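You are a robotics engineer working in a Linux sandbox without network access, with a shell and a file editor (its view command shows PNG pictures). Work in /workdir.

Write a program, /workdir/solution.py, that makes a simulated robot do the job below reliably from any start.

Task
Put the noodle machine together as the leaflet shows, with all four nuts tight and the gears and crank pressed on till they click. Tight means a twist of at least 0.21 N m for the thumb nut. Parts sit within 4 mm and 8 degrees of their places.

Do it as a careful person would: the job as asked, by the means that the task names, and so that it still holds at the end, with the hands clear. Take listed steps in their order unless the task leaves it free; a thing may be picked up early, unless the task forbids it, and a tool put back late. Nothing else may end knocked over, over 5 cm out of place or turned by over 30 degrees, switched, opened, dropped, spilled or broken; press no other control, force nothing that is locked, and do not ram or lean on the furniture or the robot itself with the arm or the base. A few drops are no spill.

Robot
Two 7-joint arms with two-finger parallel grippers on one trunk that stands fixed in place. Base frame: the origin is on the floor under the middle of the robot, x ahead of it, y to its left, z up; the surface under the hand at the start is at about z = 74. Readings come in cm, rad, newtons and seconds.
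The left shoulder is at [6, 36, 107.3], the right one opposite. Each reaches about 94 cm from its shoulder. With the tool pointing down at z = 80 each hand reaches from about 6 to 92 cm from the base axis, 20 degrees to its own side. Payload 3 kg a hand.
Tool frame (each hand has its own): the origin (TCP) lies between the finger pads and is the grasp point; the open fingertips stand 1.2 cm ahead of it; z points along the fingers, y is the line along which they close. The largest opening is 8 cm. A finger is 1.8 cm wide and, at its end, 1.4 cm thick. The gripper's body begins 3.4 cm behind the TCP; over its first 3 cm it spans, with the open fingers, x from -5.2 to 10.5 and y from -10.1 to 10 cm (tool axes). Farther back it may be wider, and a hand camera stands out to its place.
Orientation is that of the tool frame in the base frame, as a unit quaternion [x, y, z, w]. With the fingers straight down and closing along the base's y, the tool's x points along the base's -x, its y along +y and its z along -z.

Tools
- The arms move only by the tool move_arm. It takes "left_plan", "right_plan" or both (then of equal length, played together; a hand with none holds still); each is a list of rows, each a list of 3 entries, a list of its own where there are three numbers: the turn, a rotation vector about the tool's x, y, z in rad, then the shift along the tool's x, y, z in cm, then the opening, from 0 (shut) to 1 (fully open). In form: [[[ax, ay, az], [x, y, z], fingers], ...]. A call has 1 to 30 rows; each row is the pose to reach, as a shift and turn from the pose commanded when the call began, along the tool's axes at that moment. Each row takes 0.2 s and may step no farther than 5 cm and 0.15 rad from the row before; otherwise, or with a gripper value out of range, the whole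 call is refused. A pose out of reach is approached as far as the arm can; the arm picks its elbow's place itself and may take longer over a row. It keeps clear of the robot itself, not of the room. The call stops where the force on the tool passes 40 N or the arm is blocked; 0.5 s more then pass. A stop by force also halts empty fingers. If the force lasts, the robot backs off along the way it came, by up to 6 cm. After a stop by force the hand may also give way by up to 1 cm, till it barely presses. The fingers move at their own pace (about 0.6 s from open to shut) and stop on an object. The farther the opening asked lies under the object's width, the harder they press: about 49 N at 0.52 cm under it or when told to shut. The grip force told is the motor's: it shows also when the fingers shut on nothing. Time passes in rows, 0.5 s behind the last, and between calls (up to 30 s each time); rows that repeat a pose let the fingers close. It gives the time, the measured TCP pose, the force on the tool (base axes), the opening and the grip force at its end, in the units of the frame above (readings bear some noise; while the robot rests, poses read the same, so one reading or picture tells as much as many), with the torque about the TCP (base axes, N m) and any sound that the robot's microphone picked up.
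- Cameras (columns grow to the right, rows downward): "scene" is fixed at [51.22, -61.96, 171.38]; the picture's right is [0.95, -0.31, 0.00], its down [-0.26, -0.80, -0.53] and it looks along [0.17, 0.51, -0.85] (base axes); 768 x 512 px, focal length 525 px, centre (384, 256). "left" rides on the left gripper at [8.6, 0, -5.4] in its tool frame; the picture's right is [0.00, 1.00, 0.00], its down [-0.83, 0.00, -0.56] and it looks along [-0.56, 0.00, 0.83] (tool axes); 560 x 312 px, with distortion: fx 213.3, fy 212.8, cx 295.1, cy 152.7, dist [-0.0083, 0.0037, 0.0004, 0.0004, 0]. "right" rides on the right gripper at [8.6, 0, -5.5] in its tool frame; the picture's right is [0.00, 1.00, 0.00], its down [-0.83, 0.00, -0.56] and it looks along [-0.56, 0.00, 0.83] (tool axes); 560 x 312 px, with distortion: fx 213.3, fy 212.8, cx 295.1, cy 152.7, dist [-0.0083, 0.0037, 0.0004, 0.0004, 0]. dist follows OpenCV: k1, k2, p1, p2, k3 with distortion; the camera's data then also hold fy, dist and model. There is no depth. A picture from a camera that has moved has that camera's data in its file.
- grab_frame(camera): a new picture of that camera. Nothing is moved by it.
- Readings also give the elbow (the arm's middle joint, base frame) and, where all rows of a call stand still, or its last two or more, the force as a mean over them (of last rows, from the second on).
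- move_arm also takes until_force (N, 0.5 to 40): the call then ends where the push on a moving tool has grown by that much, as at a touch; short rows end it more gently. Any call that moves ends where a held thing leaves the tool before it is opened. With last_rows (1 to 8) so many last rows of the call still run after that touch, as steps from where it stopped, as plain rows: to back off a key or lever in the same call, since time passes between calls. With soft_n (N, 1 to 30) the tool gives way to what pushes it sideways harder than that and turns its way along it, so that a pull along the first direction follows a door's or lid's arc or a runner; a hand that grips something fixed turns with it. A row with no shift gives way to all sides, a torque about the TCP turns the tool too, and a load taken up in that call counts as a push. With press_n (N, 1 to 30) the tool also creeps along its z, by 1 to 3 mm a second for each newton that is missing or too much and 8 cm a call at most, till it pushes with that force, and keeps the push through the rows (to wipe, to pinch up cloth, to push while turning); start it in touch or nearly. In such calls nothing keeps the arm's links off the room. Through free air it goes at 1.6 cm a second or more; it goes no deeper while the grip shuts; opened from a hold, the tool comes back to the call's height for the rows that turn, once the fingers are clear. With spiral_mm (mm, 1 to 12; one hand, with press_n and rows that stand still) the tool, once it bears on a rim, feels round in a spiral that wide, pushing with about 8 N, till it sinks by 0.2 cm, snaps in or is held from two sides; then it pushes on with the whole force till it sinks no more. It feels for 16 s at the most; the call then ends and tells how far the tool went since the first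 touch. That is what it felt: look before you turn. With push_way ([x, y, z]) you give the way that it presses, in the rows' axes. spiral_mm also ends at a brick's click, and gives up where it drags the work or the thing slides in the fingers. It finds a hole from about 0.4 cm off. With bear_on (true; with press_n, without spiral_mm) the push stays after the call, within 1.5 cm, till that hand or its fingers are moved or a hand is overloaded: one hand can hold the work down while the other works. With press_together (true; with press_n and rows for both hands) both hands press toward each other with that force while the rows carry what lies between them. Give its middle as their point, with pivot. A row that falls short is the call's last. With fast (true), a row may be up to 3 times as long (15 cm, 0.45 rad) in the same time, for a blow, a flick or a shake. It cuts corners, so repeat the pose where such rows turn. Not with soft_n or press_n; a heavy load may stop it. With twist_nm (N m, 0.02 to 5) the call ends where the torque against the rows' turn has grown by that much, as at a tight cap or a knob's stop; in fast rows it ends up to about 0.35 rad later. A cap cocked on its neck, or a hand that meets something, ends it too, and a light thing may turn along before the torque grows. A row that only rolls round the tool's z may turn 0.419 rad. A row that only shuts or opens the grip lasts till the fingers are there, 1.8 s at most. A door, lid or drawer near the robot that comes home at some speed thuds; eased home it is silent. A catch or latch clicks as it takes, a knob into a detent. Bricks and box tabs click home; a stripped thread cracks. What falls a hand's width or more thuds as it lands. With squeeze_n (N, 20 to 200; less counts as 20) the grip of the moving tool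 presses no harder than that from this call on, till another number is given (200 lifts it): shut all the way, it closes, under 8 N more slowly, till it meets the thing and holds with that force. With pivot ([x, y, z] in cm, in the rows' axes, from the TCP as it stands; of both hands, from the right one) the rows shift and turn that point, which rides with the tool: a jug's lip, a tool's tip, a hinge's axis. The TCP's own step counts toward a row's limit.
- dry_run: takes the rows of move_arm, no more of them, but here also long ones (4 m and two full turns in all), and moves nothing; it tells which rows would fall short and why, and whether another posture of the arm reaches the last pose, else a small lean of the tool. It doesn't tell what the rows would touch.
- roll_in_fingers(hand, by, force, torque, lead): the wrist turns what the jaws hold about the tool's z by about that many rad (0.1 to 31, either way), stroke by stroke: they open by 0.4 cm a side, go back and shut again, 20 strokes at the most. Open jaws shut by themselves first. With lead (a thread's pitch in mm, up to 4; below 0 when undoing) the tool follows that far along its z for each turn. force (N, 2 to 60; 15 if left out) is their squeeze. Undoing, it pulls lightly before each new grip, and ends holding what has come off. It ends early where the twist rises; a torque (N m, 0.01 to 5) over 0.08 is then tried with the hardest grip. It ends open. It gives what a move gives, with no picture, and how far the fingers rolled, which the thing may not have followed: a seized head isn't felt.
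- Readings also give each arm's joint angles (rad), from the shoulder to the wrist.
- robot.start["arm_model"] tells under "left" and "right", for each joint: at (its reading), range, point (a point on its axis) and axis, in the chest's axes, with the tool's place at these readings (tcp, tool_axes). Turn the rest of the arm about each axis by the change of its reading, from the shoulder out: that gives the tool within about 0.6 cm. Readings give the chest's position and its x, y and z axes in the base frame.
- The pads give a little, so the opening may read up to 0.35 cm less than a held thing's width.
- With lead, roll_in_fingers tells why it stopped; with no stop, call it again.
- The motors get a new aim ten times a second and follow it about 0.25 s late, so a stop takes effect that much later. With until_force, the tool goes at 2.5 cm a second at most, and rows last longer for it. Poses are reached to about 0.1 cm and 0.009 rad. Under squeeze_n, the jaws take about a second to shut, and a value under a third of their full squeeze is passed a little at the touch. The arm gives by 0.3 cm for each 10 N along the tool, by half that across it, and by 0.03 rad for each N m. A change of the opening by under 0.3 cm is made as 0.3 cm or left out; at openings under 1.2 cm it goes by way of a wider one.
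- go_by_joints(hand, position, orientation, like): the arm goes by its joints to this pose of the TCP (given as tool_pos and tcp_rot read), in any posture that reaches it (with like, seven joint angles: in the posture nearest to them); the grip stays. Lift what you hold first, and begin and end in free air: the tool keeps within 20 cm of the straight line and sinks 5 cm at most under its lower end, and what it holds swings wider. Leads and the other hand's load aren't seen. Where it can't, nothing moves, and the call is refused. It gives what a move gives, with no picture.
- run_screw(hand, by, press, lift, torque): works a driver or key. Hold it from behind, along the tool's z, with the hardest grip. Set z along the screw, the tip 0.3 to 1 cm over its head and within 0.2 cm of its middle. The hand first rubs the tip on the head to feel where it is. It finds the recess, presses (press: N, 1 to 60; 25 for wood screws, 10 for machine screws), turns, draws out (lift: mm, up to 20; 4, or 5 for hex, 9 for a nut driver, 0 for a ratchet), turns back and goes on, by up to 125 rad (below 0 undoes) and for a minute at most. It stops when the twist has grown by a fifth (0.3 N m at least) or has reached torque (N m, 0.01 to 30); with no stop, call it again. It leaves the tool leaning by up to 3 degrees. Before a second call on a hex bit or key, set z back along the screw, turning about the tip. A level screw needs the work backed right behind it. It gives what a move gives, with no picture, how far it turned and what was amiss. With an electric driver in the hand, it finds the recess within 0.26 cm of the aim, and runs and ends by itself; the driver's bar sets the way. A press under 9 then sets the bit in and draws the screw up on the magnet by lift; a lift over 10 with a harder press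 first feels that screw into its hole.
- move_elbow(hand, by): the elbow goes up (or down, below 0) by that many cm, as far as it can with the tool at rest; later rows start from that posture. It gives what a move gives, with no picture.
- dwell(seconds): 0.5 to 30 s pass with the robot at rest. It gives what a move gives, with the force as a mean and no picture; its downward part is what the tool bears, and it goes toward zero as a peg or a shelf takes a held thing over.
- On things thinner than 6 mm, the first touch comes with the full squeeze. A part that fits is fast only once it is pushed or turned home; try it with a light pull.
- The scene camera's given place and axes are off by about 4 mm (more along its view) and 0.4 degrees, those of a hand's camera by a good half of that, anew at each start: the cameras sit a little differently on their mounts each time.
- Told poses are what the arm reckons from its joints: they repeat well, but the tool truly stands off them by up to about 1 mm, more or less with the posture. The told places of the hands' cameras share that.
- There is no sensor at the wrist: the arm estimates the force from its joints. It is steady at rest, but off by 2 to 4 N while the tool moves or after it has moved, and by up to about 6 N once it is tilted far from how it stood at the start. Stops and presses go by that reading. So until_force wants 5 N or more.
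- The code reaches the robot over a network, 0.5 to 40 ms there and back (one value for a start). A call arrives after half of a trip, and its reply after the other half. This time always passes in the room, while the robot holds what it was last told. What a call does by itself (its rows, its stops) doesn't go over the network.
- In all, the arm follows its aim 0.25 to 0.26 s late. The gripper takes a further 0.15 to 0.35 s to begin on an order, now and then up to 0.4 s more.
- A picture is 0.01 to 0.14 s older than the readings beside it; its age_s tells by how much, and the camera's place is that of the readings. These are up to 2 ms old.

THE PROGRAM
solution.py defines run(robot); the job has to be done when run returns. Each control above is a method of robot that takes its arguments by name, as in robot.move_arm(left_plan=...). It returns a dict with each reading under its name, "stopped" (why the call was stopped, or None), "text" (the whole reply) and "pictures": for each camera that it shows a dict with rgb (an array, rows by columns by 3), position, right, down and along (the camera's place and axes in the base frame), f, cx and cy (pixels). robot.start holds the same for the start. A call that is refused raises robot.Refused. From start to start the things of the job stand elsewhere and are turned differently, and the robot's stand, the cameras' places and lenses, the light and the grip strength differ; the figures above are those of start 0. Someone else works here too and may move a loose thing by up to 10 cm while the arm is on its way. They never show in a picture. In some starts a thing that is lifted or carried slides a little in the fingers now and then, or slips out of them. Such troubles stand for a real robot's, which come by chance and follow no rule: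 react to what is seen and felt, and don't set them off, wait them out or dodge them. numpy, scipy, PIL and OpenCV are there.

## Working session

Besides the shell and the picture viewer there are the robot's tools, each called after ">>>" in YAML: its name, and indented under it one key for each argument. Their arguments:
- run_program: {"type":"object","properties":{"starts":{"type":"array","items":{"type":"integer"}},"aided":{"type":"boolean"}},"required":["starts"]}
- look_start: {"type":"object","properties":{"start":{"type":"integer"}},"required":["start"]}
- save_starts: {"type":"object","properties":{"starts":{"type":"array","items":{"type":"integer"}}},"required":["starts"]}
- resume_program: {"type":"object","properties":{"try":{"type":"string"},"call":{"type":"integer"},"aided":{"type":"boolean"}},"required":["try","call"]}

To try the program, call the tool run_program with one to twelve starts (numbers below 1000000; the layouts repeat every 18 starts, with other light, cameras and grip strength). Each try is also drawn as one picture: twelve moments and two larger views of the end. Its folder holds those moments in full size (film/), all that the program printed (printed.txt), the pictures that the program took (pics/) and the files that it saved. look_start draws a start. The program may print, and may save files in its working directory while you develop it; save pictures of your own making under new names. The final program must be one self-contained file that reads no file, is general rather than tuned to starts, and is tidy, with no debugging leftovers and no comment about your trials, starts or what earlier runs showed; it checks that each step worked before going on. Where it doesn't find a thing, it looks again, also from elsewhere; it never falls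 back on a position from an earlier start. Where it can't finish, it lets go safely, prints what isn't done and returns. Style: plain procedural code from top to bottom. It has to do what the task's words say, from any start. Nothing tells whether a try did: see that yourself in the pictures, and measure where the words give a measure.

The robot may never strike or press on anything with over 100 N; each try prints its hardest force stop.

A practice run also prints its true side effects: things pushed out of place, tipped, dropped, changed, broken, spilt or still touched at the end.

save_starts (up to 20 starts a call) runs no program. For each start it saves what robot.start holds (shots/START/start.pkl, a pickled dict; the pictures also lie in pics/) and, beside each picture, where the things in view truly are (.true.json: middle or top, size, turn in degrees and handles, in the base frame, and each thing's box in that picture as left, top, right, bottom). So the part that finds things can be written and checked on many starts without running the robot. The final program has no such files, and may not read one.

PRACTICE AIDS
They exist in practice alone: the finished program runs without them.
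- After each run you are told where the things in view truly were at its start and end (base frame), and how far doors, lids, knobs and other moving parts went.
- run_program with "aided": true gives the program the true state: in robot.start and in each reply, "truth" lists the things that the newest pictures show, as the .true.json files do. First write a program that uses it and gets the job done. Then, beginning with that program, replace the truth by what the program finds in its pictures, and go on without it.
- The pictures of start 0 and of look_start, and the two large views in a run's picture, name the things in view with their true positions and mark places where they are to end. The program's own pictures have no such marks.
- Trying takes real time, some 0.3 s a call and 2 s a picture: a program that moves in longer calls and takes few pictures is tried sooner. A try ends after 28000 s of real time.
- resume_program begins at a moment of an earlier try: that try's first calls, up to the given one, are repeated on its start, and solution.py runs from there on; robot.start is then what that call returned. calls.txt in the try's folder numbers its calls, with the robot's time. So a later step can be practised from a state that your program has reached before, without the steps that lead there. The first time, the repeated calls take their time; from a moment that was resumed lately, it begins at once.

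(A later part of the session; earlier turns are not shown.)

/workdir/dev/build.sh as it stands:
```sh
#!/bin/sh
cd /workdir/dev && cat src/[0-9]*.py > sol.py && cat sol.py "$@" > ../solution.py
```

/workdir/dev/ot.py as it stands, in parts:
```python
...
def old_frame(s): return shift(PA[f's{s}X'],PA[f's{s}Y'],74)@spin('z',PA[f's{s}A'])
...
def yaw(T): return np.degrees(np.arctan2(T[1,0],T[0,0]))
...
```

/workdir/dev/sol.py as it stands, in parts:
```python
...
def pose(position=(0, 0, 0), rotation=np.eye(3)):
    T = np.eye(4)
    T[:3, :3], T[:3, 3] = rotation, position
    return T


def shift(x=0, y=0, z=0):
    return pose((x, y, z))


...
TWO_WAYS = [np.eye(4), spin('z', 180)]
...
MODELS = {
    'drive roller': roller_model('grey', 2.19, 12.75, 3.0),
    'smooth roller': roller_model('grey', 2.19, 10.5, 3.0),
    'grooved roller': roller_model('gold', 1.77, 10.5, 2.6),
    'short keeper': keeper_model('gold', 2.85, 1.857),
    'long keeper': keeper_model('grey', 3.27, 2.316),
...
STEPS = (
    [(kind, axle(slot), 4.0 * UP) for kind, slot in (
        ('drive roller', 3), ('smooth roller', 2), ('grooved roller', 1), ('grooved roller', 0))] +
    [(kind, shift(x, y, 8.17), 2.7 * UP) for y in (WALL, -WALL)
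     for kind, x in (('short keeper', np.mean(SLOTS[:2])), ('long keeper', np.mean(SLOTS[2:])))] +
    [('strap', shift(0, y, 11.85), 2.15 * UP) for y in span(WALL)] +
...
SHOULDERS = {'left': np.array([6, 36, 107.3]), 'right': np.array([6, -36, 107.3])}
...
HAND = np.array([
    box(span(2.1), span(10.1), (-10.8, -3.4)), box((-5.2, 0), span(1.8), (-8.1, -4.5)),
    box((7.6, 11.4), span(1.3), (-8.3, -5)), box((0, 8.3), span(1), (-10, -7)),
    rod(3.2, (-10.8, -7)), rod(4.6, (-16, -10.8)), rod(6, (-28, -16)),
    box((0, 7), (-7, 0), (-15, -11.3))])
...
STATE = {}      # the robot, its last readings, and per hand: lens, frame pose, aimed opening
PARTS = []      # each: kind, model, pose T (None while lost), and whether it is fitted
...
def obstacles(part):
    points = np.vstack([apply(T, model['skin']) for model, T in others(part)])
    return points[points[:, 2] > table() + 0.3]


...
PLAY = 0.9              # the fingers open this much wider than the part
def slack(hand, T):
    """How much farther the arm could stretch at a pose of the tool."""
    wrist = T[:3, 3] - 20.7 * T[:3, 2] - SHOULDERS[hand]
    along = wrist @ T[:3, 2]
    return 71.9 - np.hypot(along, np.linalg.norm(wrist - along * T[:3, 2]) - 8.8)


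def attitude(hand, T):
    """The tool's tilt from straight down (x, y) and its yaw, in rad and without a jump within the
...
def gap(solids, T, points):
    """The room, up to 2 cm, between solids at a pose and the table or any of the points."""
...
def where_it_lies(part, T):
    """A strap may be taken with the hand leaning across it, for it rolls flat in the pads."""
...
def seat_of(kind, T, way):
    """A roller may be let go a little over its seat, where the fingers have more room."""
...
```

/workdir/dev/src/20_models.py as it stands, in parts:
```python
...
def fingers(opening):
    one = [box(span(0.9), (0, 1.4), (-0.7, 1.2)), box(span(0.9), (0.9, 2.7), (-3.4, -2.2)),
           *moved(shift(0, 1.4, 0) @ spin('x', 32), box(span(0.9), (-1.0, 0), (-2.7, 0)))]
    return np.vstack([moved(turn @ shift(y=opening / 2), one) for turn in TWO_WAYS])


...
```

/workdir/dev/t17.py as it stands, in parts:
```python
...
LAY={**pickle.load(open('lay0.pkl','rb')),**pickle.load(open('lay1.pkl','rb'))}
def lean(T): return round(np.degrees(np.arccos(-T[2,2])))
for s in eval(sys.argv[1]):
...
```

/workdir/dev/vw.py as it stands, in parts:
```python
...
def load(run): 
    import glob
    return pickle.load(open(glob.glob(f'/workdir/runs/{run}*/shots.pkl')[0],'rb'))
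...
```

```bash
cd /workdir/dev; cat m12.py m3.py m5.py m6.py | cut -c1-260; cat ot.py; cat t14.py
```

```text
def rollers():
    h='left'
    for (x,y,z,a),R,slot,lean,short in (((78.45,30.15,77,4),2.2,6.19,15,0),((71.65,29.69,77,4),2.2,1.59,30,.5),((64.88,29.25,76.62,4),1.8,-2.96,25,.9),((58.08,28.79,76.62,4),1.8,-6.67,20,1.1)):
        P=flat_pose(x,y,z,a);G=lambda l: spin('y',-l)@shift(0,.5,.4)@spin('z',-90)@D4
        T=P@G(0)
        move(h,up(T,9),g=2*R+.9,hold=2);snap(h,'pre')
        exact(h,T,tag='down',step=2);grip(h,0,tag='grip')
        move(h,up(T,3),step=1,hold=3,tag='lift');move(h,at(T,92));snap(h,'held')
        Q=F@shift(slot,0,7.5)@G(lean)
        move(h,at(Q,92),tag='over');exact(h,up(Q,5),tag='above');snap(h,'above')
        move(h,up(Q,short),step=.5,until_force=8,hold=3,tag='in')
        grip(h,2*R+.6,tag='open')
        move(h,up(Q,short)@shift(z=-6),step=2);move(h,at(tool(h),95));truth(h,'roller')
def keepers():
    h='right'
    move('left',pose([55,35,105],DOWN),g=8)
    for (x,y,a),sx,sy,off,lean in (((59.39,-30.1,.2),-4.815,7.5,0,0),((56.99,-25.97,4.6),3.89,7.5,0,10),((60.7,-18.05,12.1),-4.815,-7.5,-1.5,25),((57.25,-34.25,-3.7),3.89,-7.5,0,0)):
        P=flat_pose(x,y,74,a);G=shift(off,0,3.25+lean*.008)@spin('y',-lean)@D4;T=P@G
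        move(h,at(T,96),g=2.9);move(h,up(T,7),hold=2);snap(h,'pre')
        move(h,T,tag='down',step=1.5,hold=2);grip(h,0,tag='grip',squeeze_n=200)
        move(h,up(T,5),step=2,tag='lift');move(h,at(T,92),tag='high');snap(h,'held')
        Q=F@shift(sx,sy,8.22)@G
        move(h,at(Q,92));move(h,up(Q,3.5),tag='above',hold=2);snap(h,'above')
        move(h,up(Q,-.3),step=.5,until_force=8,hold=3,tag='in');snap(h,'in')
        grip(h,2.9,tag='open')
        move(h,at(tool(h),93));truth(h,'keeper')
def strap(x,y,a,sy,lean,tests=()):
    h='left'
    P=flat_pose(x,y,75.6,a);G=shift(-3,0,.6)@D4;T=P@spin('x',lean)@G     # strap x along -y
    move(h,at(T,92),g=2.7);move(h,up(T,6),hold=2);snap(h,'pre')
    move(h,T,tag='down',step=1.5,hold=2);grip(h,0,tag='grip',squeeze_n=200);snap(h,'grip')
    move(h,up(T,4),step=2,tag='lift');move(h,at(T,93));snap(h,'held')
    Q=F@shift(0,sy,12.25)@G
    move(h,at(Q,93));move(h,up(Q,3),tag='above',hold=2);snap(h,'above');snap('right','above')
    for dx,dy,da in list(tests)+[(0,0,0)]:
        Q=F@shift(dx,sy+dy,12.25)@spin('z',da)@G
        move(h,up(Q,2.7),hold=2);move(h,up(Q,-.2),step=.3,until_force=5,hold=3,tag='in');log('  seat',dx,dy,da,(tool(h)[2,3]-Q[2,3]).round(2))
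        if (dx,dy,da)!=(0,0,0): move(h,up(tool(h),2.7-(tool(h)[2,3]-Q[2,3])),step=1)
    snap(h,'in');snap('right','in')
    grip(h,2.7,tag='open')
    move(h,at(tool(h),91));truth(h,'strap')
def run(robot):
    init(robot);h='left'
    move('right',view([69,-11,86],22,turn('z',90)@turn('y',-35)@DOWN),g=8,tag='watch')
    strap(87.51,22.06,-91.6,-7.49,14)
    P=flat_pose(92.1,21.9,76,-1.6);G=shift(-.3,0,0)@spin('y',-40)@spin('z',180)@D4@shift(.9,0,-1.2);T=P@G
    move(h,pose([70,20,98],turn('z',-90)@DOWN))
    move(h,at(T,88)@shift(z=-5),g=3);move(h,up(T,3),hold=2,tag='pre')
    move(h,up(T,-.25),step=.5,until_force=6,hold=2,tag='touch');snap(h,'touch')
    move(h,shift(x=-5.3)@tool(h),step=.5,hold=2,tag='drag',press_n=7,push_way=way(h,(0,0,-1)));snap(h,'drag')
    move(h,up(tool(h),4));truth(h,'strap')
    t=true('strap',lambda c:-c[0])
    move(h,pose([75,20,92],turn('z',-90)@DOWN))
    strap(*t['centre'][:2],t['yaw'],7.49,12)
    dump()
def stroke(h,axis_pose,a,dz,g,**kw):
    n=int(np.ceil(abs(a)/.41));S['g'][h]=g/8
    return call('move_arm',**{h+'_plan':[[[0,0,a*k/n],[0,0,dz*k/n],g/8] for k in range(1,n+1)]},**kw)
def nut(x,y,sx,sy,torques):
    h='right'
    P=flat_pose(x,y,74,0);G=shift(0,0,1.7)@D4;T=P@G
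    travel(h,at(T,93),g=3.7);move(h,up(T,3))
    move(h,T,step=1,hold=2);grip(h,0,tag='grip',squeeze_n=25)
    move(h,up(T,4),step=2);move(h,at(T,94))
    Q=F@shift(sx,sy,12.65)@spin('z',185)@G
    travel(h,at(Q,94));move(h,up(Q,2.0),tag='above',hold=2);log(S['r']['right_joint angles'])
    move(h,up(Q,0),step=.2,until_force=5,hold=3,tag='in');seat=lambda:log('  seat',(tool(h)[2,3]-Q[2,3]).round(2));seat();snap(h,'in')
    for k in range(7):
        stroke(h,Q,4.7,.075,0,twist_nm=.3);report(h,'fwd');seat();stop=S['r']['stopped']
        grip(h,3.6)
        if stop: break
        stroke(h,Q,-4.7,0,3.6);grip(h,0,tag='regrip');snap(h,'s')
    for torque in torques:
        r=call('roll_in_fingers',hand=h,by=12,lead=1.0,torque=torque);S['g'][h]=r[h+'_grip_width']/8;report(h,f'roll {torque}');seat();snap(h,'roll')
    grip(h,4.2,tag='open')
    move(h,at(tool(h),93));truth(h,'nut')
def run(robot):
    init(robot)
    travel('left',pose([50,42,108],DOWN));travel('right',pose([65,-25,98],DOWN))
    nut(72.5,-30.61,-9.31,-7.49,(.3,.3))
    nut(72.04,-43.05,9.31,-7.49,(.3,.45,.6,.9,1.3))
    dump()
SIDE=spin('x',90)
def gear(x,y,yaw,slot,seat,end,zg=2.15,name='gear',roll=0,lean=0,turn_=0):
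    h='right'
    P=flat_pose(x,y,74,yaw);G=shift(0,0,zg+lean*.016)@spin('y',-lean)@D4;T=P@G
    travel(h,at(T,90),g=3.2);move(h,up(T,6),hold=2);snap(h,'pre')
    move(h,up(T,1));move(h,T,tag='down',step=.4,hold=2,until_force=8);grip(h,0,tag='grip',squeeze_n=200);snap(h,'grip')
    move(h,up(T,4),step=2);move(h,at(T,88))
    Q=F@shift(slot,-seat,7.5)@SIDE@spin('z',-90+roll)@G;back=lambda d:shift(y=-d)@Q
    travel(h,up(back(8),10),tag='turned');move(h,back(8));move(h,back(end+1-seat),tag='before',hold=2);snap(h,'before');log(S['r']['right_joint angles'],S['r']['right_elbow'])
    gap=lambda: log('  gap',(tool(h)-Q)[:3,3].round(2))
    move(h,Q,step=.3,until_force=6,hold=3,tag='in');gap()
    for f in (15,20,25,30):
        r=move(h,tool(h),hold=8,press_n=f,tag=f'press{f}',push_way=way(h,(0,1,0)));gap()
        if 'snap' in r['text']: break
    snap(h,'pressed')
    grip(h,2.45,tag='open')
    move(h,back(7),step=2,hold=2);snap(h,'after');move(h,up(tool(h),12));truth(h,name)
def run(robot):
    init(robot);h='right'
    travel('left',pose([50,42,108],DOWN));travel('right',pose([65,-25,98],DOWN))
    gear(82.08,-48.63,0,6.19,8.25,12.75)
    gear(74.26,-24.75,-90,-2.96,8.25,10.5,lean=-10)
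    gear(58.47,-38.62,-82.9,6.19,10.7,12.75,zg=1.95,name='crank')
    # chute
    P=flat_pose(89.85,-28.07,74,23.2);G=shift(-2.2,-5.85,2.0)@spin('y',-16)@D4;T=P@G
    travel(h,at(T,88),g=2.5);move(h,up(T,6),hold=2);snap(h,'pre');move(h,T,tag='down',step=1,hold=2);grip(h,0,tag='grip');snap(h,'grip')
    move(h,up(T,4),step=2);travel(h,at(T,95));Q=F@shift(12.6,0,9.74)@G
    travel(h,at(Q,95));move(h,up(Q,2.5),tag='above',hold=2);snap(h,'above');move(h,up(Q,-.2),step=.3,until_force=5,hold=3,tag='in');log('  seat',(tool(h)[2,3]-Q[2,3]).round(2));snap(h,'in')
    grip(h,1.3,tag='open');move(h,at(tool(h),95));truth(h,'chute')
    dump()
"""offline helpers"""
from sol import *
import vw,pickle,json,time
np.set_printoptions(precision=2,suppress=True,linewidth=200)
PA=pickle.load(open('/workdir/dev/Pall_tool.pkl','rb'))
def old_mount(s,h): return CAMERAS[h]@nudge(np.array([PA[f's{s}{h[0]}{k}'] for k in('tx','ty','tz','rx','ry','rz')])*[1,1,1,.01,.01,.01])
def old_frame(s): return shift(PA[f's{s}X'],PA[f's{s}Y'],74)@spin('z',PA[f's{s}A'])
LENSES={}
def pic_of(c,s=0,lens=None):
    h=c['cam'];pos=c['tool'][0] if 'tool' in c else c['tools'][h][:3,3]
    if lens is None:
        if (s,h) not in LENSES:
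            LENSES[s,h]=dict(mount=old_mount(s,h),told=CAMERAS[h]);pic_of(vw.survey(s)[0 if h=='right' else 9],s)
        lens=LENSES[s,h]
    return make_picture(c,pos,c['widths'][h] if 'widths' in c else 8,lens)
def six(T): return np.r_[T[:3,3],np.degrees(rotvec(T))]
def yaw(T): return np.degrees(np.arctan2(T[1,0],T[0,0]))
def canvas(p,s=2): return cv2.resize((np.clip(p['image'][...,::-1]/255,0,1)**.8*255).astype(np.uint8),None,fx=s,fy=s,interpolation=cv2.INTER_CUBIC)
def overlay(im,p,model,T,blockers=(),s=2,label=None):
    m=match(p,model,T,2,blockers)
    uv,_=project(p,apply(inverse(camera(p)),m[:,:3]))
    for u,r in zip(uv,m): cv2.circle(im,tuple(((u+.5)*s-.5).round().astype(int)),1,(0,0,255) if r[7]<.3 else (0,255,0) if abs(r[6])<.8 else (255,0,255),-1)
    if label and len(uv): cv2.putText(im,label,tuple((uv.min(0)*s).astype(int)),0,.4,(0,255,255),1)
    return uv
from ot import *
import sys,collections
COUNT=collections.Counter(k for k,_,_ in STEPS)
out={}
for s in eval(sys.argv[1]):
    sv=vw.survey(s);th=json.load(open(f'../shots/{s}/pics/000_scene.true.json'))['things'];F=old_frame(s);t=time.time()
    bl=[moved(F,FRAME['solids'])];res=[];P=[[pic_of(sv[i],s) for i in ids] for ids in((0,1,2),(9,10,11))]
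    for kind,m in MODELS.items():
        left='roller' in kind or kind=='strap'
        res+=sightings(kind,P[left],(52,5,98,50) if left else (52,-58,98,0),74,bl,COUNT[kind])
    got=[]
    for q,k,T in sorted(res,key=lambda r:-r[0]):
        if sum(g[1]==k for g in got)<COUNT[k] and not any(overlap(MODELS[k],T,MODELS[g[1]],g[2]) for g in got): got.append((q,k,T))
    out[s]=got;err=[]
    for q,k,T in got:
        c=apply(T,(MODELS[k]['skin'].min(0)+MODELS[k]['skin'].max(0))/2);m=[np.abs(c-x['centre']).max() for x in th if k in x['name']]
        if m and k!='small gear': err.append(min(m))
    print(s,len(got),round(time.time()-t,1),'maxerr',np.max(err).round(2),[(k,round(float(q),2)) for q,k,T in got[-3:]])
pickle.dump(out,open(sys.argv[2],'wb'))
```

View /workdir/start0/pics/000_scene.png

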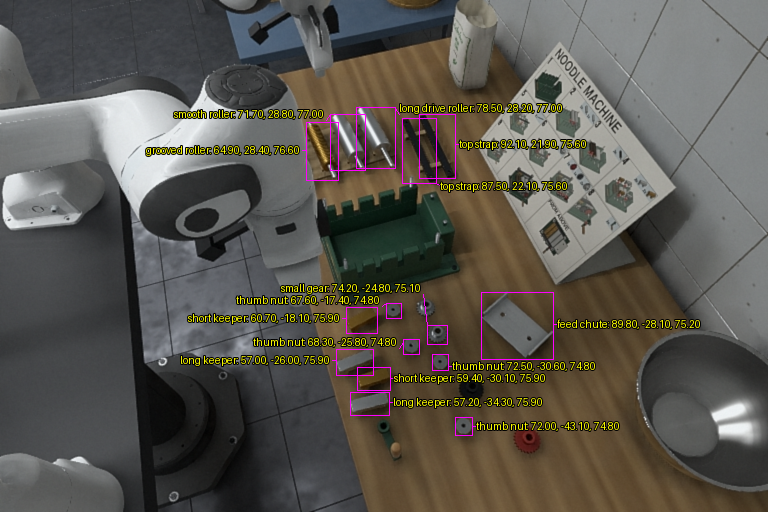

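```bash
cd /workdir/dev; sh build.sh; sed -i 's/np.arccos(-T\[2,2\])/np.arccos(np.clip(-T[2,2],-1,1))/' t17.py; cat > t18.py <<'E'
from ot import *
LAY={**pickle.load(open('lay0.pkl','rb')),**pickle.load(open('lay1.pkl','rb'))}
for s in range(18):
    F=old_frame(s)
    st=sorted([T for q,k,T in LAY[s] if k=='strap'],key=lambda T:T[0,3])
    cr=[T for q,k,T in LAY[s] if k=='crank'][0];ch=[T for q,k,T in LAY[s] if k=='chute'][0]
    r=lambda T,h:np.hypot(*(T[:2,3]-SHOULDERS[h][:2])).round(1)
    print(s,F[:2,3].round(1),'straps',[(T[:3,3].round(1),round(yaw(T)%180),r(T,'left')) for T in st],'crank',cr[:2,3].round(),round(yaw(cr)),r(cr,'right'),'chute',ch[:2,3].round(),round(yaw(ch)%180),r(ch,'right'))
E
python3 t18.py | sed 's/array//g;s/np.float64//g'
```

```text
0 [69.6 -3. ] straps [(([87.6, 22.1, 75.2]), 88, (82.8)), (([92.2, 21.9, 75.2]), 89, (87.4))] crank [ 58. -39.] -83 52.6 chute [ 90. -28.] 23 84.3
1 [69.6 -3. ] straps [(([87.2, 25.8, 75.2]), 91, (81.9)), (([91.8, 25.8, 75.3]), 91, (86.4))] crank [ 61. -42.] -102 55.5 chute [ 86. -27.] 149 80.2
2 [69.6 -3. ] straps [(([87.4, 20.4, 75.2]), 86, (82.9)), (([92. , 20. , 75.2]), 86, (87.5))] crank [ 62. -47.] -106 57.2 chute [ 87. -20.] 26 82.4
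3 [69.6 -3. ] straps [(([88.4, 17.3, 75.2]), 103, (84.5)), (([92.8, 18.3, 75.2]), 103, (88.6))] crank [ 67. -48.] -127 62.1 chute [ 91. -22.] 11 86.2
4 [69.6 -3. ] straps [(([87. , 19.8, 75.2]), 85, (82.6)), (([91.6, 19.5, 75.2]), 85, (87.2))] crank [ 56. -45.] -93 50.3 chute [ 92. -27.] 35 86.5
5 [69.6 -3. ] straps [(([88.3, 20.9, 75.2]), 77, (83.7)), (([92.8, 19.9, 75.2]), 77, (88.3))] crank [ 57. -42.] -107 51.6 chute [ 82. -32.] 175 76.3
6 [69.6 -3. ] straps [(([86. , 16.6, 75.2]), 99, (82.3)), (([90.5, 17.3, 75.2]), 99, (86.5))] crank [ 59. -38.] -61 52.7 chute [ 89. -22.] 160 84.4
7 [69.6 -3.1] straps [(([88.5, 21.7, 75.2]), 97, (83.7)), (([93. , 22.2, 75.3]), 98, (88.1))] crank [ 58. -43.] -76 52.0 chute [ 91. -24.] 160 85.8
8 [69.6 -3. ] straps [(([88. , 23. , 75.2]), 92, (83.0)), (([92.6, 23.2, 75.2]), 92, (87.6))] crank [ 67. -47.] -104 61.5 chute [ 90. -25.] 180 84.7
9 [69.6 -3. ] straps [(([87.1, 13.3, 75.2]), 100, (84.2)), (([91.6, 14.1, 75.2]), 100, (88.4))] crank [ 69. -47.] -117 64.0 chute [ 83. -30.] 163 77.2
10 [69.6  6.9] straps [(([89.7, 36. , 75.2]), 105, (83.7)), (([94.6, 36.3, 75.1]), 106, (88.6))] crank [ 61. -34.] -122 54.6 chute [ 83. -22.] 4 78.6
11 [69.6 -3. ] straps [(([87.6, 26.9, 75.1]), 98, (82.1)), (([92.2, 27.6, 75.1]), 98, (86.6))] crank [ 62. -41.] -104 56.1 chute [ 87. -21.] 6 82.4
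12 [69.6 -3. ] straps [(([89.3, 24.8, 75.1]), 79, (84.1)), (([93.9, 23.9, 75.1]), 78, (88.7))] crank [ 63. -47.] -98 58.5 chute [ 83. -28.] 2 77.3
13 [69.6 -3. ] straps [(([87.8, 19.9, 75.2]), 94, (83.4)), (([92.5, 20.2, 75.1]), 94, (87.9))] crank [ 58. -41.] -60 52.3 chute [ 83. -22.] 1 78.2
14 [69.6 -3. ] straps [(([86.8, 21.4, 75.2]), 85, (82.1)), (([91.4, 21. , 75.2]), 85, (86.7))] crank [ 57. -41.] -84 51.4 chute [ 89. -32.] 167 82.8
15 [69.6 -3. ] straps [(([88.6, 19.7, 75.2]), 99, (84.1)), (([93. , 20.5, 75.3]), 99, (88.4))] crank [ 59. -43.] -116 53.2 chute [ 86. -23.] 178 81.3
16 [69.6 -3. ] straps [(([87.1, 20. , 75.1]), 91, (82.6)), (([91.9, 20.1, 75. ]), 90, (87.3))] crank [ 70. -47.] -96 64.6 chute [ 90. -29.] 172 84.0
17 [69.6 -3. ] straps [(([87.6, 28.7, 75.1]), 92, (81.9)), (([92.3, 28.9, 75. ]), 92, (86.5))] crank [ 68. -48.] -85 63.0 chute [ 88. -29.] 176 82.3
```

```bash
cd /workdir/dev; cat > t19.py <<'E'
from ot import *
import sys
LAY={**pickle.load(open('lay0.pkl','rb')),**pickle.load(open('lay1.pkl','rb'))}
def setup(s,upto):
    STATE.update(frame=old_frame(s),hand='left');PARTS[:]=[dict(kind=k,model=MODELS[k],T=T,fitted=False) for q,k,T in sorted(LAY[s],key=lambda e:e[2][0,3])]
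    for kind,T,way in STEPS[:upto]:
        p=[p for p in PARTS if p['kind']==kind and not p['fitted']][0];p.update(T=STATE['frame']@T,fitted=True)
def show(h,part,g,T,way=None):
    pts=obstacles(part);w=-7*T[:3,2] if way is None else way
    return f"slack {slack(h,T):.1f}/{slack(h,T@shift(z=-7)):.1f} off {attitude(h,T)[1]:.1f} body {min(gap(HAND,pose(b*w)@T,pts) for b in (0,.35,.7,1)):.2f} tips {min(gap(np.vstack([fingers(g['width']),fingers(g['width']+PLAY)]),pose(b*w)@T,pts) for b in (0,.35,.7,1)):.2f}"
if __name__=='__main__':
    setup(10,8);p=[p for p in PARTS if p['kind']=='strap'][0];g=p['model']['grasps'][0];seat=seat_of(*STEPS[8])
    for t in TWO_WAYS: print('seat',show('left',p,g,seat['T']@t@g['tool'],seat['way']))
    for t in where_it_lies(p,p['T'])['turns'][::3]: print('pick',show('left',p,g,p['T']@t@g['tool']))
    setup(10,18);p=[p for p in PARTS if p['kind']=='crank'][0];seat=seat_of(*STEPS[18])
    for g in p['model']['grasps']:
        if g['seats']: print('crank',round(g['cost']*30),show('right',p,g,seat['T']@g['tool'],seat['way']),'|',show('right',p,g,p['T']@g['tool']))
E
python3 t19.py
```

```text
seat slack 8.4/8.0 off 1.3 body 2.00 tips -0.12
seat slack 6.2/5.8 off -1.8 body 2.00 tips -0.12
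pick slack 1.7/5.1 off 2.6 body 1.89 tips 0.13
pick slack 0.3/2.8 off 2.6 body 2.00 tips 0.38
pick slack -1.4/0.3 off 2.6 body 2.00 tips 0.65
pick slack -3.3/-2.3 off 2.6 body 2.00 tips 0.93
pick slack -5.3/-5.1 off 2.6 body 2.00 tips 0.87
pick slack -7.4/-8.1 off 2.6 body 2.00 tips 0.59
pick slack -9.7/-11.0 off 2.6 body 2.00 tips 0.32
pick slack -10.5/-12.4 off -0.5 body 1.81 tips 0.15
pick slack -8.3/-9.4 off -0.5 body 2.00 tips 0.40
pick slack -6.0/-6.4 off -0.5 body 2.00 tips 0.67
pick slack -3.9/-3.5 off -0.5 body 2.00 tips 0.96
pick slack -1.9/-0.7 off -0.5 body 2.00 tips 0.83
pick slack -0.1/1.9 off -0.5 body 2.00 tips 0.55
pick slack 1.5/4.4 off -0.5 body 2.00 tips 0.29
crank 10 slack 6.5/7.6 off -2.8 body 2.00 tips 0.50 | slack 22.9/23.1 off -3.0 body 2.00 tips 0.56
crank 15 slack 7.0/8.2 off -2.8 body 2.00 tips 0.50 | slack 21.8/21.6 off -3.0 body 2.00 tips 0.56
crank 20 slack 7.3/8.7 off -2.8 body 2.00 tips 0.50 | slack 20.7/19.9 off -3.0 body 2.00 tips 0.56
crank 25 slack 7.6/9.1 off -2.8 body 2.00 tips 0.50 | slack 19.4/18.3 off -3.0 body 1.76 tips 0.58
crank 30 slack 7.8/9.4 off -2.8 body 2.00 tips 0.50 | slack 18.1/16.5 off -3.0 body 0.73 tips 0.61
```

```bash
cd /workdir; grep -h -A1 "before" runs/018_start0/log.txt | cut -c1-220; cat dev/kin.py; python3 - <<'E'
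import pickle
s=pickle.load(open('/workdir/shots/0/start.pkl','rb'))
print(s['arm_model']['right'])
print(s.keys())
E
```

```text
[14] before r [ 75.87 -18.87  81.53] err [0.07 0.06 0.03] [-0.11  0.11  0.04] F [1.6, -0.9, -1.3] M [-0.02, -0.12, 0.05] w 2.03 49.0 t 246.1 
[-0.41, 1.283, 0.555, 1.244, 1.042, 1.323, 0.794] [37.3, -44.89, 109.49]
--
[36] before r [ 67.13 -17.6   82.24] err [ 0.48 -1.08  0.74] [-0.47 -0.72 -0.94] F [1.1, -1.0, -1.7] M [0.05, -0.11, -0.01] w 2.02 48.7 t 279.4 the right wrist leant on something, up to 39 N | hardest press of base, trun
[-0.534, 1.161, 0.581, 1.632, 1.183, 1.367, 0.538] [35.61, -48.19, 113.61]
--
[60] before r [ 75.81 -18.69  81.51] err [0.01 0.04 0.01] [-0.   -0.11 -0.07] F [0.5, -2.0, -0.6] M [-0.06, -0.05, -0.08] w 2.12 49.3 t 311.4 hardest press of base, trunk or arm so far: 35 N
[-0.463, 1.314, 0.642, 1.255, 0.96, 1.276, 0.81] [37.1, -45.99, 108.9]
import numpy as np,pickle
from scipy.spatial.transform import Rotation as Rot
from scipy.optimize import least_squares
st=pickle.load(open('/workdir/shots/0/start.pkl','rb'))
M=st['arm_model']; CH=np.array(st['chest position'])
DOWN = np.diag([-1.0, 1.0, -1.0])
def Rz(d): return Rot.from_euler('z', d, degrees=True).as_matrix()
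def Ry(d): return Rot.from_euler('y', d, degrees=True).as_matrix()
def Rx(d): return Rot.from_euler('x', d, degrees=True).as_matrix()
def fk(h,q,pts=False):
    m=M[h];R=np.eye(3);t=np.zeros(3);P=[]
    for i in range(7):
        a=np.array(m['axis'][i]);a/=np.linalg.norm(a);p=np.array(m['point'][i])
        P.append(R@p+t+CH)
        Ri=Rot.from_rotvec(a*(q[i]-m['at'][i])).as_matrix()
        t=t+R@(p-Ri@p);R=R@Ri
    if pts: return np.array(P)
    return R@np.array(m['tcp'])+t+CH,R@np.array(m['tool_axes']).T
def ik(h,p,R,q0=None,w=0.02):
    m=M[h];q0=np.array(m['at']) if q0 is None else np.array(q0);lo,hi=np.array(m['range']).T
    def f(q):
        a,b=fk(h,q);return np.r_[a-p,30*Rot.from_matrix(b.T@R).as_rotvec(),w*(q-q0)]
    r=least_squares(f,np.clip(q0,lo+1e-3,hi-1e-3),bounds=(lo,hi))
    return r.x,np.linalg.norm(r.fun[:6])
if __name__=='__main__':
    for h in ('left','right'):
        print(fk(h,np.zeros(7),True).round(2),fk(h,np.zeros(7)))
    R=Ry(-90)@DOWN@Rz(180)
    for x in range(86,100,2):
        for yaw in (20,):
            print(x,ik('right',np.array([x,-10,88]),Rz(yaw)@R,[0.3,1,0,1,0,2.5,-3]))
{'at': [0.15813, -0.25045, 0.12793, 2.22809, 0.03456, 1.16239, 0.26861], 'range': [[-2.86234, 2.86234], [-1.72788, 1.72788], [-2.86234, 2.86234], [0.10472, 3.03687], [-2.86234, 2.86234], [-0.57596, 3.12414], [-3.64774, 2.07694]], 'point': [[6.0, -36.0, 0.0], [6.0, -36.0, 0.0], [-1.74, -37.23, 30.61], [5.93, -34.95, 32.64], [42.99, -24.46, 24.95], [42.99, -24.46, 24.95], [51.47, -22.12, 14.25]], 'axis': [[0.0, 0.0, 1.0], [-0.1574, 0.9875, 0.0], [-0.2448, -0.039, 0.9688], [-0.2782, 0.96, -0.0316], [0.8848, 0.2434, -0.3973], [-0.2651, 0.9642, 0.0001], [-0.0002, 0.0001, -1.0]], 'slides': [False, False, False, False, False, False, False], 'tcp': [51.47, -22.12, 4.25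], 'tool_axes': [[-1.0, 0.0002, 0.0002], [0.0002, 1.0, 0.0001], [-0.0002, 0.0001, -1.0]]}
dict_keys(['stopped', 'text', 'clock', 'left_tool_pos', 'left_tcp_rot', 'left_ft_force', 'left_moment', 'left_grip_width', 'left_finger_force', 'left_joint angles', 'left_elbow', 'right_tool_pos', 'right_tcp_rot', 'right_ft_force', 'right_moment', 'right_grip_width', 'right_finger_force', 'right_joint angles', 'right_elbow', 'chest position', 'chest axes', 'pictures', 'arm_model'])
```

```bash
cd /workdir/dev; cat e5.py | cut -c1-250; cat t11.py | cut -c1-250; cat vw.py | cut -c1-200; cut -c1-330 ../runs/019_start0/log.txt | tail -32
```

```text
def run(robot):
    init(robot)
    move('right',[55,-12,110],DOWN)
    R=Rz(-90)@Ry(-50)@DOWN
    look_at('left',[55,-12,117],28,R,hold=2)
    for yaw in (0,45,90,-45,-90,-135):
        move('right',None,Rz(yaw)@DOWN,g=1 if yaw!=-90 else 0.5,hold=4,verbose=False); snap('left',f'y{yaw}'); S['shots'][-1]['other']=meas('right')
    move('right',None,DOWN,g=1,verbose=False)
    move('right',[55,-10,117],Rx(90)@Rz(-90)@DOWN,hold=4); snap('left','front'); S['shots'][-1]['other']=meas('right'); snap('right','lefthand')
    move('right',[55,-25,117],None,hold=4)
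    look_at('left',[55,-45,117],50,R,hold=2); snap('left','front2'); S['shots'][-1]['other']=meas('right')
    snap('scene')
    dump()
from ot import *
import sys
R=[]
for s in range(18):
    sv=vw.survey(s)
    for h,o in(('right',0),('left',9)):
        t=time.time();lens=dict(mount=CAMERAS[h],told=CAMERAS[h]);pics=[pic_of(c,s,lens) for c in sv[o:o+9]]
        lens['mount']=find_mount(pics[:4]);m0=six(inverse(old_mount(s,h))@lens['mount'])
        G=guess_frame([pics[0],pics[3]],shift(70,0,74));t1=time.time()-t
        F,q=calibrate([pics[i] for i in eval(sys.argv[1])],G)
        R.append(np.r_[six(F)-[0,10*(s==10),0,0,0,0],six(inverse(old_mount(s,h))@lens['mount'])])
        if len(sys.argv)>2: print(s,h[0],m0[:3],six(G)[[0,1,5]],six(F)[[0,1,2,5]],round(q,2),R[-1][6:],round(t1,1),round(time.time()-t,1))
R=np.array(R);np.set_printoptions(precision=3)
for k in(0,1): print(R[k::2].mean(0),R[k::2].std(0),sep='\n')
import pickle,numpy as np,cv2,sys
def load(run): 
    import glob
    return pickle.load(open(glob.glob(f'/workdir/runs/{run}*/shots.pkl')[0],'rb'))
def proj(c,P):
    d=np.asarray(P,float)-c['position'];z=d@c['along'];x=d@c['right']/z;y=d@c['down']/z
    k1,k2,p1,p2,_=c.get('dist',[0]*5);r2=x*x+y*y;k=1+k1*r2+k2*r2*r2
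    return np.stack([(x*k+2*p1*x*y+p2*(r2+2*x*x))*c['f']+c['cx'],(y*k+p1*(r2+2*y*y)+2*p2*x*y)*c.get('fy',c['f'])+c['cy']],-1)
def bgr(c,gam=0.7): return ((c['rgb'][...,::-1]/255.)**gam*255).astype(np.uint8)
def tile(ims,n,out='/workdir/pics/a.png'):
    h=max(i.shape[0] for i in ims);w=max(i.shape[1] for i in ims)
    ims=[cv2.copyMakeBorder(i,0,h-i.shape[0],0,w-i.shape[1],0) for i in ims]
    while len(ims)%n: ims.append(ims[0]*0)
    cv2.imwrite(out,np.vstack([np.hstack(ims[r:r+n]) for r in range(0,len(ims),n)]))
def lab(im,t): cv2.putText(im,str(t),(4,16),0,0.5,(0,255,255),1);return im
if __name__=='__main__':
    sh=load(sys.argv[1]);idx=eval(sys.argv[2]);s=float(sys.argv[3]);n=int(sys.argv[4])
    tile([lab(cv2.resize(bgr(sh[i]),None,fx=s,fy=s,interpolation=cv2.INTER_CUBIC),f"{i} {sh[i]['tag']}") for i in idx],n,sys.argv[5] if len(sys.argv)>5 else '/workdir/pics/a.png')
def ray(c,u,v):
    K=np.array([[c['f'],0,c['cx']],[0,c.get('fy',c['f']),c['cy']],[0,0,1.]])
    x,y=cv2.undistortPoints(np.array([[[u,v]]],float),K,np.array(c.get('dist',np.zeros(5)),float))[0,0]
    d=c['along']+x*c['right']+y*c['down'];return c['position'],d/np.linalg.norm(d)
def tri(obs):
    A=0;b=0
    for c,u,v in obs:
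        p,d=ray(c,u,v);Q=np.eye(3)-np.outer(d,d);A=A+Q;b=b+Q@p
    X=np.linalg.solve(A,b);return X,max(np.linalg.norm(proj(c,X)-(u,v)) for c,u,v in obs)
def onz(c,u,v,z):
    p,d=ray(c,u,v);return p+d*(z-p[2])/d[2]
def survey(s): return load(f"00{6 if s<9 else 7}_start{s}/../00{6 if s<9 else 7}_start{s}")if 0 else pickle.load(open(f"/workdir/runs/00{6 if s<9 else 7}_start{s}/shots.pkl",'rb'))
  seat 1.2
[75] regrip r [ 78.88 -10.43  89.42]  F [0.7, -0.9, -0.5] M [-0.04, 0.08, -0.04] w 2.68 23.9 t 478.9 
[77] fwd r [ 78.89 -10.5   89.49]  F [-0.2, 0.9, 1.1] M [-0.11, -0.09, -0.04] w 2.68 23.7 t 481.9 
  seat 1.14
[80] regrip r [ 78.91 -10.44  89.36]  F [-1.2, 1.2, -1.5] M [-0.24, 0.0, -0.09] w 2.68 23.7 t 488.4 
[82] fwd r [ 78.93 -10.42  89.41]  F [2.8, -1.2, 2.9] M [0.09, 0.28, -0.02] w 2.68 24.4 t 492.2 
  seat 1.06
[85] regrip r [ 78.91 -10.45  89.32]  F [-0.3, -0.4, -0.5] M [-0.03, 0.02, -0.02] w 2.68 23.8 t 498.2 
[87] fwd r [ 78.93 -10.51  89.34]  F [3.1, -0.6, 2.6] M [-0.06, 0.18, 0.0] w 2.68 23.5 t 501.2 
  seat 0.99
[90] regrip r [ 78.89 -10.5   89.26]  F [-1.3, 1.0, -0.4] M [-0.16, -0.07, -0.03] w 2.66 23.8 t 507.8 
[92] fwd r [ 78.91 -10.48  89.3 ]  F [0.0, 1.4, 2.9] M [-0.17, -0.01, -0.04] w 2.66 23.9 t 510.8 
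  seat 0.95
[95] regrip r [ 78.92 -10.45  89.15]  F [-0.7, 0.9, 0.0] M [-0.24, -0.03, -0.08] w 2.7 24.4 t 517.4 
[97] fwd r [ 78.92 -10.44  89.2 ]  F [-0.8, 2.4, 1.9] M [-0.2, 0.09, -0.06] w 2.7 24.5 t 521.1 
  seat 0.85
[100] regrip r [ 78.85 -10.5   89.01]  F [-0.6, -1.1, 0.1] M [-0.07, 0.05, -0.04] w 2.7 24.3 t 527.3 
[102] roll 0.3 r [ 79.01 -10.45  89.38]  F [0.6, 1.9, -1.7] M [-0.27, 0.15, 0.06] w 4.18 0.0 t 571.6 fingers rolled: 12.008 | strokes: 5
  seat 1.03
[104] roll 0.45 r [ 79.02 -10.41  89.36]  F [0.4, 0.3, -2.2] M [-0.02, 0.08, -0.03] w 4.18 0.0 t 624.8 fingers rolled: 12.008 | strokes: 6
  seat 1.01
[106] roll 0.6 r [ 79.05 -10.43  89.33]  F [-0.3, -0.7, -2.1] M [-0.02, 0.03, -0.06] w 4.18 0.0 t 668.1 fingers rolled: 12.008 | strokes: 5
  seat 0.98
[108] roll 0.9 r [ 79.06 -10.55  89.33]  F [0.8, 1.1, -2.1] M [-0.22, 0.12, -0.05] w 4.19 0.1 t 719.8 fingers rolled: 12.008 | strokes: 5
  seat 0.98
[110] roll 1.3 r [ 79.09 -10.48  89.38]  F [-1.0, -0.2, 0.0] M [-0.04, -0.05, -0.02] w 4.18 0.1 t 771.5 fingers rolled: 12.008 | strokes: 5
  seat 1.03
[112] open r [ 79.09 -10.48  89.39]  F [-1.0, -0.2, 0.1] M [-0.04, -0.04, -0.02] w 4.18 0.0 t 772.6 
   truth thumb nut [67.6, -17.4, 74.8] -80.0 0
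   truth thumb nut [60.3, -10.5, 87.5] -73.0 0
   truth thumb nut [68.3, -25.8, 74.8] -107.0 0
   truth thumb nut [78.7, -10.5, 88.9] -179.0 5
```

```bash
cd /workdir/dev; cut -c1-330 ../runs/019_start0/log.txt | head -48; cut -c1-300 ../runs/016_start0/log.txt | tail -12; grep -l "fr0\|'high'" *.py; grep -v "^$" e4.py | cut -c1-220
```

```text
[6] grip r [ 72.55 -30.6   75.69]  F [2.9, 0.9, 0.0] M [-0.15, 0.3, -0.08] w 2.75 22.7 t 236.7 
[11] above r [ 60.28 -10.52  90.32] err [-0.02 -0.01 -0.03] [ 0.12 -0.11 -0.03] F [-0.2, 0.7, -2.0] M [-0.11, -0.11, -0.14] w 2.74 22.5 t 246.5 
[-0.274, 0.496, 0.749, 2.014, -0.466, 0.805, -2.482]
[12] in r [ 60.34 -10.53  89.59] err [ 0.04 -0.02  1.24] [ 0.12 -0.11 -0.03] F [-0.1, 0.2, 0.8] M [-0.07, 0.01, -0.07] w 2.74 22.3 t 248.2 stopped in row 6 (right hand): TOUCH
  seat 1.24
[14] fwd r [ 60.36 -10.54  89.58]  F [1.1, 1.1, -2.6] M [-0.08, 0.1, -0.07] w 2.74 22.3 t 251.2 
  seat 1.23
[17] regrip r [ 60.4  -10.5   89.55]  F [-0.7, -1.5, -0.2] M [0.08, -0.1, -0.15] w 2.74 22.5 t 257.5 
[19] fwd r [ 60.29 -10.4   89.49]  F [-1.2, 5.3, 0.0] M [-0.2, 0.14, -0.15] w 2.74 23.1 t 262.1 
  seat 1.14
[22] regrip r [ 60.29 -10.51  89.51]  F [-0.5, 0.6, -1.2] M [-0.1, 0.11, -0.09] w 2.74 23.1 t 268.3 
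[24] fwd r [ 60.3  -10.49  89.4 ]  F [-2.8, -0.2, -1.0] M [-0.05, 0.18, 0.01] w 2.74 22.5 t 271.2 
  seat 1.05
[27] regrip r [ 60.35 -10.51  89.38]  F [-0.3, 0.8, -1.0] M [-0.18, -0.03, -0.09] w 2.74 21.3 t 277.4 
[29] fwd r [ 60.3  -10.45  89.31]  F [-3.7, 0.7, -1.2] M [-0.15, -0.14, -0.13] w 2.74 21.9 t 280.7 
  seat 0.96
[32] regrip r [ 60.35 -10.49  89.3 ]  F [-0.3, 1.1, -0.3] M [-0.12, 0.02, -0.13] w 2.74 23.0 t 286.7 
[34] fwd r [ 60.26 -10.47  89.24]  F [-4.1, 0.3, -0.3] M [-0.1, -0.11, -0.11] w 2.74 22.9 t 291.7 
  seat 0.89
[37] regrip r [ 60.33 -10.49  89.2 ]  F [-0.9, 0.5, -1.7] M [-0.12, -0.06, -0.18] w 2.74 22.3 t 297.6 
[39] fwd r [ 60.29 -10.5   89.13]  F [-4.1, 0.7, -1.3] M [-0.09, -0.01, -0.07] w 2.74 23.0 t 302.6 
  seat 0.78
[42] regrip r [ 60.31 -10.5   89.13]  F [0.2, 0.0, -0.8] M [-0.09, 0.04, 0.03] w 2.74 22.5 t 308.8 
[44] fwd r [ 60.28 -10.48  89.05]  F [-5.1, 1.7, 0.1] M [0.01, -0.19, -0.11] w 2.74 22.7 t 311.7 
  seat 0.7
[47] regrip r [ 60.32 -10.51  89.06]  F [0.1, 0.8, -0.6] M [-0.12, 0.11, -0.08] w 2.74 22.4 t 318.3 
[49] roll 0.3 r [ 60.3  -10.47  88.86]  F [0.3, 2.2, -0.6] M [-0.3, -0.02, -0.14] w 4.3 0.0 t 379.4 fingers rolled: 11.641 | strokes: 7 | stopped: the twist at the wrist rose to the torque asked for
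  seat 0.51
[51] roll 0.3 r [ 60.28 -10.48  88.82]  F [0.9, 0.6, -1.2] M [-0.11, 0.18, -0.02] w 4.27 0.0 t 439.5 fingers rolled: 10.716 | strokes: 6 | stopped: the twist at the wrist rose to the torque asked for
  seat 0.47
[53] open r [ 60.28 -10.48  88.82]  F [1.0, 0.6, -1.2] M [-0.12, 0.19, -0.02] w 4.27 0.1 t 440.7 
   truth thumb nut [60.3, -10.5, 87.5] -74.0 0
   truth thumb nut [68.3, -25.8, 74.8] -107.0 0
   truth thumb nut [72.0, -43.1, 74.8] -83.0 0
[59] grip r [ 72.07 -43.01  75.58]  F [0.5, 1.5, 0.1] M [-0.22, 0.08, 0.0] w 2.74 21.9 t 448.9 
[64] above r [ 78.91 -10.43  90.34] err [-0.01  0.1  -0.01] [0.23 0.01 0.08] F [-0.4, 1.5, -1.4] M [-0.27, -0.05, 0.01] w 2.7 24.3 t 458.8 
[0.143, 0.948, 0.321, 1.08, -0.279, 1.152, -2.779]
[65] in r [ 78.92 -10.47  89.62] err [-0.    0.06  1.27] [0.23 0.01 0.08] F [0.9, -1.0, 0.3] M [-0.06, 0.12, 0.01] w 2.68 23.2 t 460.6 stopped in row 7 (right hand): TOUCH
  seat 1.27
[67] fwd r [ 78.88 -10.48  89.64]  F [-0.2, 0.7, 1.9] M [0.08, -0.01, -0.04] w 2.68 23.3 t 463.6 
  seat 1.29
[70] regrip r [ 78.93 -10.49  89.51]  F [-0.3, 1.3, -0.2] M [-0.25, -0.08, 0.0] w 2.68 23.9 t 469.8 
[72] fwd r [ 78.94 -10.47  89.55]  F [1.1, 0.8, 2.2] M [-0.09, 0.03, -0.06] w 2.68 23.0 t 472.7 
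  seat 1.2
[75] regrip r [ 78.88 -10.43  89.42]  F [0.7, -0.9, -0.5] M [-0.04, 0.08, -0.04] w 2.68 23.9 t 478.9 
[77] fwd r [ 78.89 -10.5   89.49]  F [-0.2, 0.9, 1.1] M [-0.11, -0.09, -0.04] w 2.68 23.7 t 481.9 
  seat 1.14
[80] regrip r [ 78.91 -10.44  89.36]  F [-1.2, 1.2, -1.5] M [-0.24, 0.0, -0.09] w 2.68 23.7 t 488.4 
  seat 0.31 {'stopped': None, 'clock': 338.7, 'fingers rolled': 17.628, 'strokes': 7}
[20] roll r [ 60.32 -10.48  88.52]  F [-1.7, -0.3, 0.9] M [0.0, -0.17, -0.08] w 4.18 0.0 t 403.1 fingers rolled: 15.708 | strokes: 6
  seat 0.17 {'stopped': None, 'clock': 403.1, 'fingers rolled': 15.708, 'strokes': 6}
[22] roll r [ 60.34 -10.58  88.54]  F [0.1, -0.6, -2.3] M [0.06, 0.04, 0.07] w 4.18 0.1 t 463.9 fingers rolled: 12.566 | strokes: 5
  seat 0.19 {'stopped': None, 'clock': 463.9, 'fingers rolled': 12.566, 'strokes': 5}
[24] roll r [ 60.25 -10.55  88.51]  F [1.0, 0.3, -0.6] M [-0.15, 0.13, 0.04] w 4.18 0.1 t 486.8 fingers rolled: 0.017 | strokes: 2 | stopped: the twist at the wrist rose to the torque asked for
  seat 0.16 {'stopped': 'the twist at the wrist rose to the torque asked for', 'clock': 486.8, 'fingers rolled': 0.017, 'strokes': 2}
[26] open r [ 60.25 -10.55  88.51]  F [1.0, 0.3, -0.7] M [-0.15, 0.12, 0.04] w 4.18 0.1 t 487.9 
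   truth thumb nut [67.6, -17.4, 74.8] -80.0 0
   truth thumb nut [60.3, -10.5, 87.5] 37.0 0
   truth thumb nut [68.3, -25.8, 74.8] -107.0 0
   truth thumb nut [72.0, -43.1, 74.8] -83.0 0
e4.py
m12.py
def run(robot):
    init(robot)
    def v(h,p,R,tag):
        move(h,p,R,hold=2,verbose=False); snap(h,tag)
    def w(h,T,d,R,tag):
        look_at(h,T,d,R,hold=2,verbose=False); snap(h,tag)
    move('left',[55,40,108],DOWN,verbose=False)
    for h,s in (('right',-1),('left',1)):
        v(h,[66,28*s,104],Ry(15)@DOWN,'high')
        v(h,[64,28*s,92],Ry(15)@DOWN,'near')
        v(h,[78,28*s,92],Ry(5)@DOWN,'far')
        v(h,[66,4*s,104],Ry(15)@DOWN,'fr0')
        w(h,[68,0,82],22,Ry(-15)@DOWN,'fr1')
        w(h,[67,0,82],21,Ry(30)@DOWN,'fr2')
        w(h,[69,0,82],22,Rz(-s*90)@Ry(20)@DOWN,'fr3')
        w(h,[69,0,82],24,Rz(-s*90)@Ry(-15)@DOWN,'fr4')
        move(h,[66,4*s,100],DOWN,verbose=False)
        w(h,[67,0,82],22,Rz(s*70)@Ry(15)@DOWN,'fr5')
        move(h,[55,40*s,108],DOWN,verbose=False)
    dump()
```

```bash
cd /workdir/dev; cut -c1-260 ../runs/016_start0/log.txt | head -12; cat m4.py | cut -c1-220; python3 vw.py 019 "[0,1,7,8,10,11,17,18,22]" 0.75 3
```

```text
[6] down r [ 72.58 -30.64  75.71] err [ 0.08 -0.03  0.01] [-0.11 -0.11 -0.11] F [0.9, 0.4, -1.2] M [-0.15, 0.08, -0.03] w 3.74 0.0 t 233.3 
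[7] grip r [ 72.58 -30.64  75.72]  F [0.7, 0.5, -0.6] M [-0.16, 0.06, -0.03] w 2.7 49.4 t 234.8 
[12] above r [ 60.36 -10.47  90.6 ] err [0.06 0.04 0.05] [ 0.11 -0.11 -0.07] F [-1.2, -0.4, -1.7] M [0.06, -0.19, -0.16] w 2.68 49.0 t 239.9 
[14] in r [ 60.36 -10.52  89.07] err [ 0.06 -0.01  0.72] [ 0.11 -0.11 -0.07] F [-0.3, 0.9, 0.2] M [-0.14, -0.01, -0.11] w 2.66 48.6 t 242.5 stopped in row 10 (right hand): TOUCH
  seat 0.72
[16] roll r [ 60.26 -10.52  88.93]  F [0.0, 1.8, -1.3] M [-0.28, -0.02, 0.03] w 4.21 0.0 t 271.9 fingers rolled: 6.301 | strokes: 4
  seat 0.58 {'stopped': None, 'clock': 271.9, 'fingers rolled': 6.301, 'strokes': 4}
[18] roll r [ 60.31 -10.48  88.66]  F [0.2, 0.1, -2.0] M [-0.16, 0.15, -0.08] w 4.28 0.2 t 338.7 fingers rolled: 17.628 | strokes: 7
  seat 0.31 {'stopped': None, 'clock': 338.7, 'fingers rolled': 17.628, 'strokes': 7}
[20] roll r [ 60.32 -10.48  88.52]  F [-1.7, -0.3, 0.9] M [0.0, -0.17, -0.08] w 4.18 0.0 t 403.1 fingers rolled: 15.708 | strokes: 6
  seat 0.17 {'stopped': None, 'clock': 403.1, 'fingers rolled': 15.708, 'strokes': 6}
[22] roll r [ 60.34 -10.58  88.54]  F [0.1, -0.6, -2.3] M [0.06, 0.04, 0.07] w 4.18 0.1 t 463.9 fingers rolled: 12.566 | strokes: 5
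def run(robot):
    init(robot);move('right',pose([55,-30,105],DOWN));rollers();keepers();dump()
```

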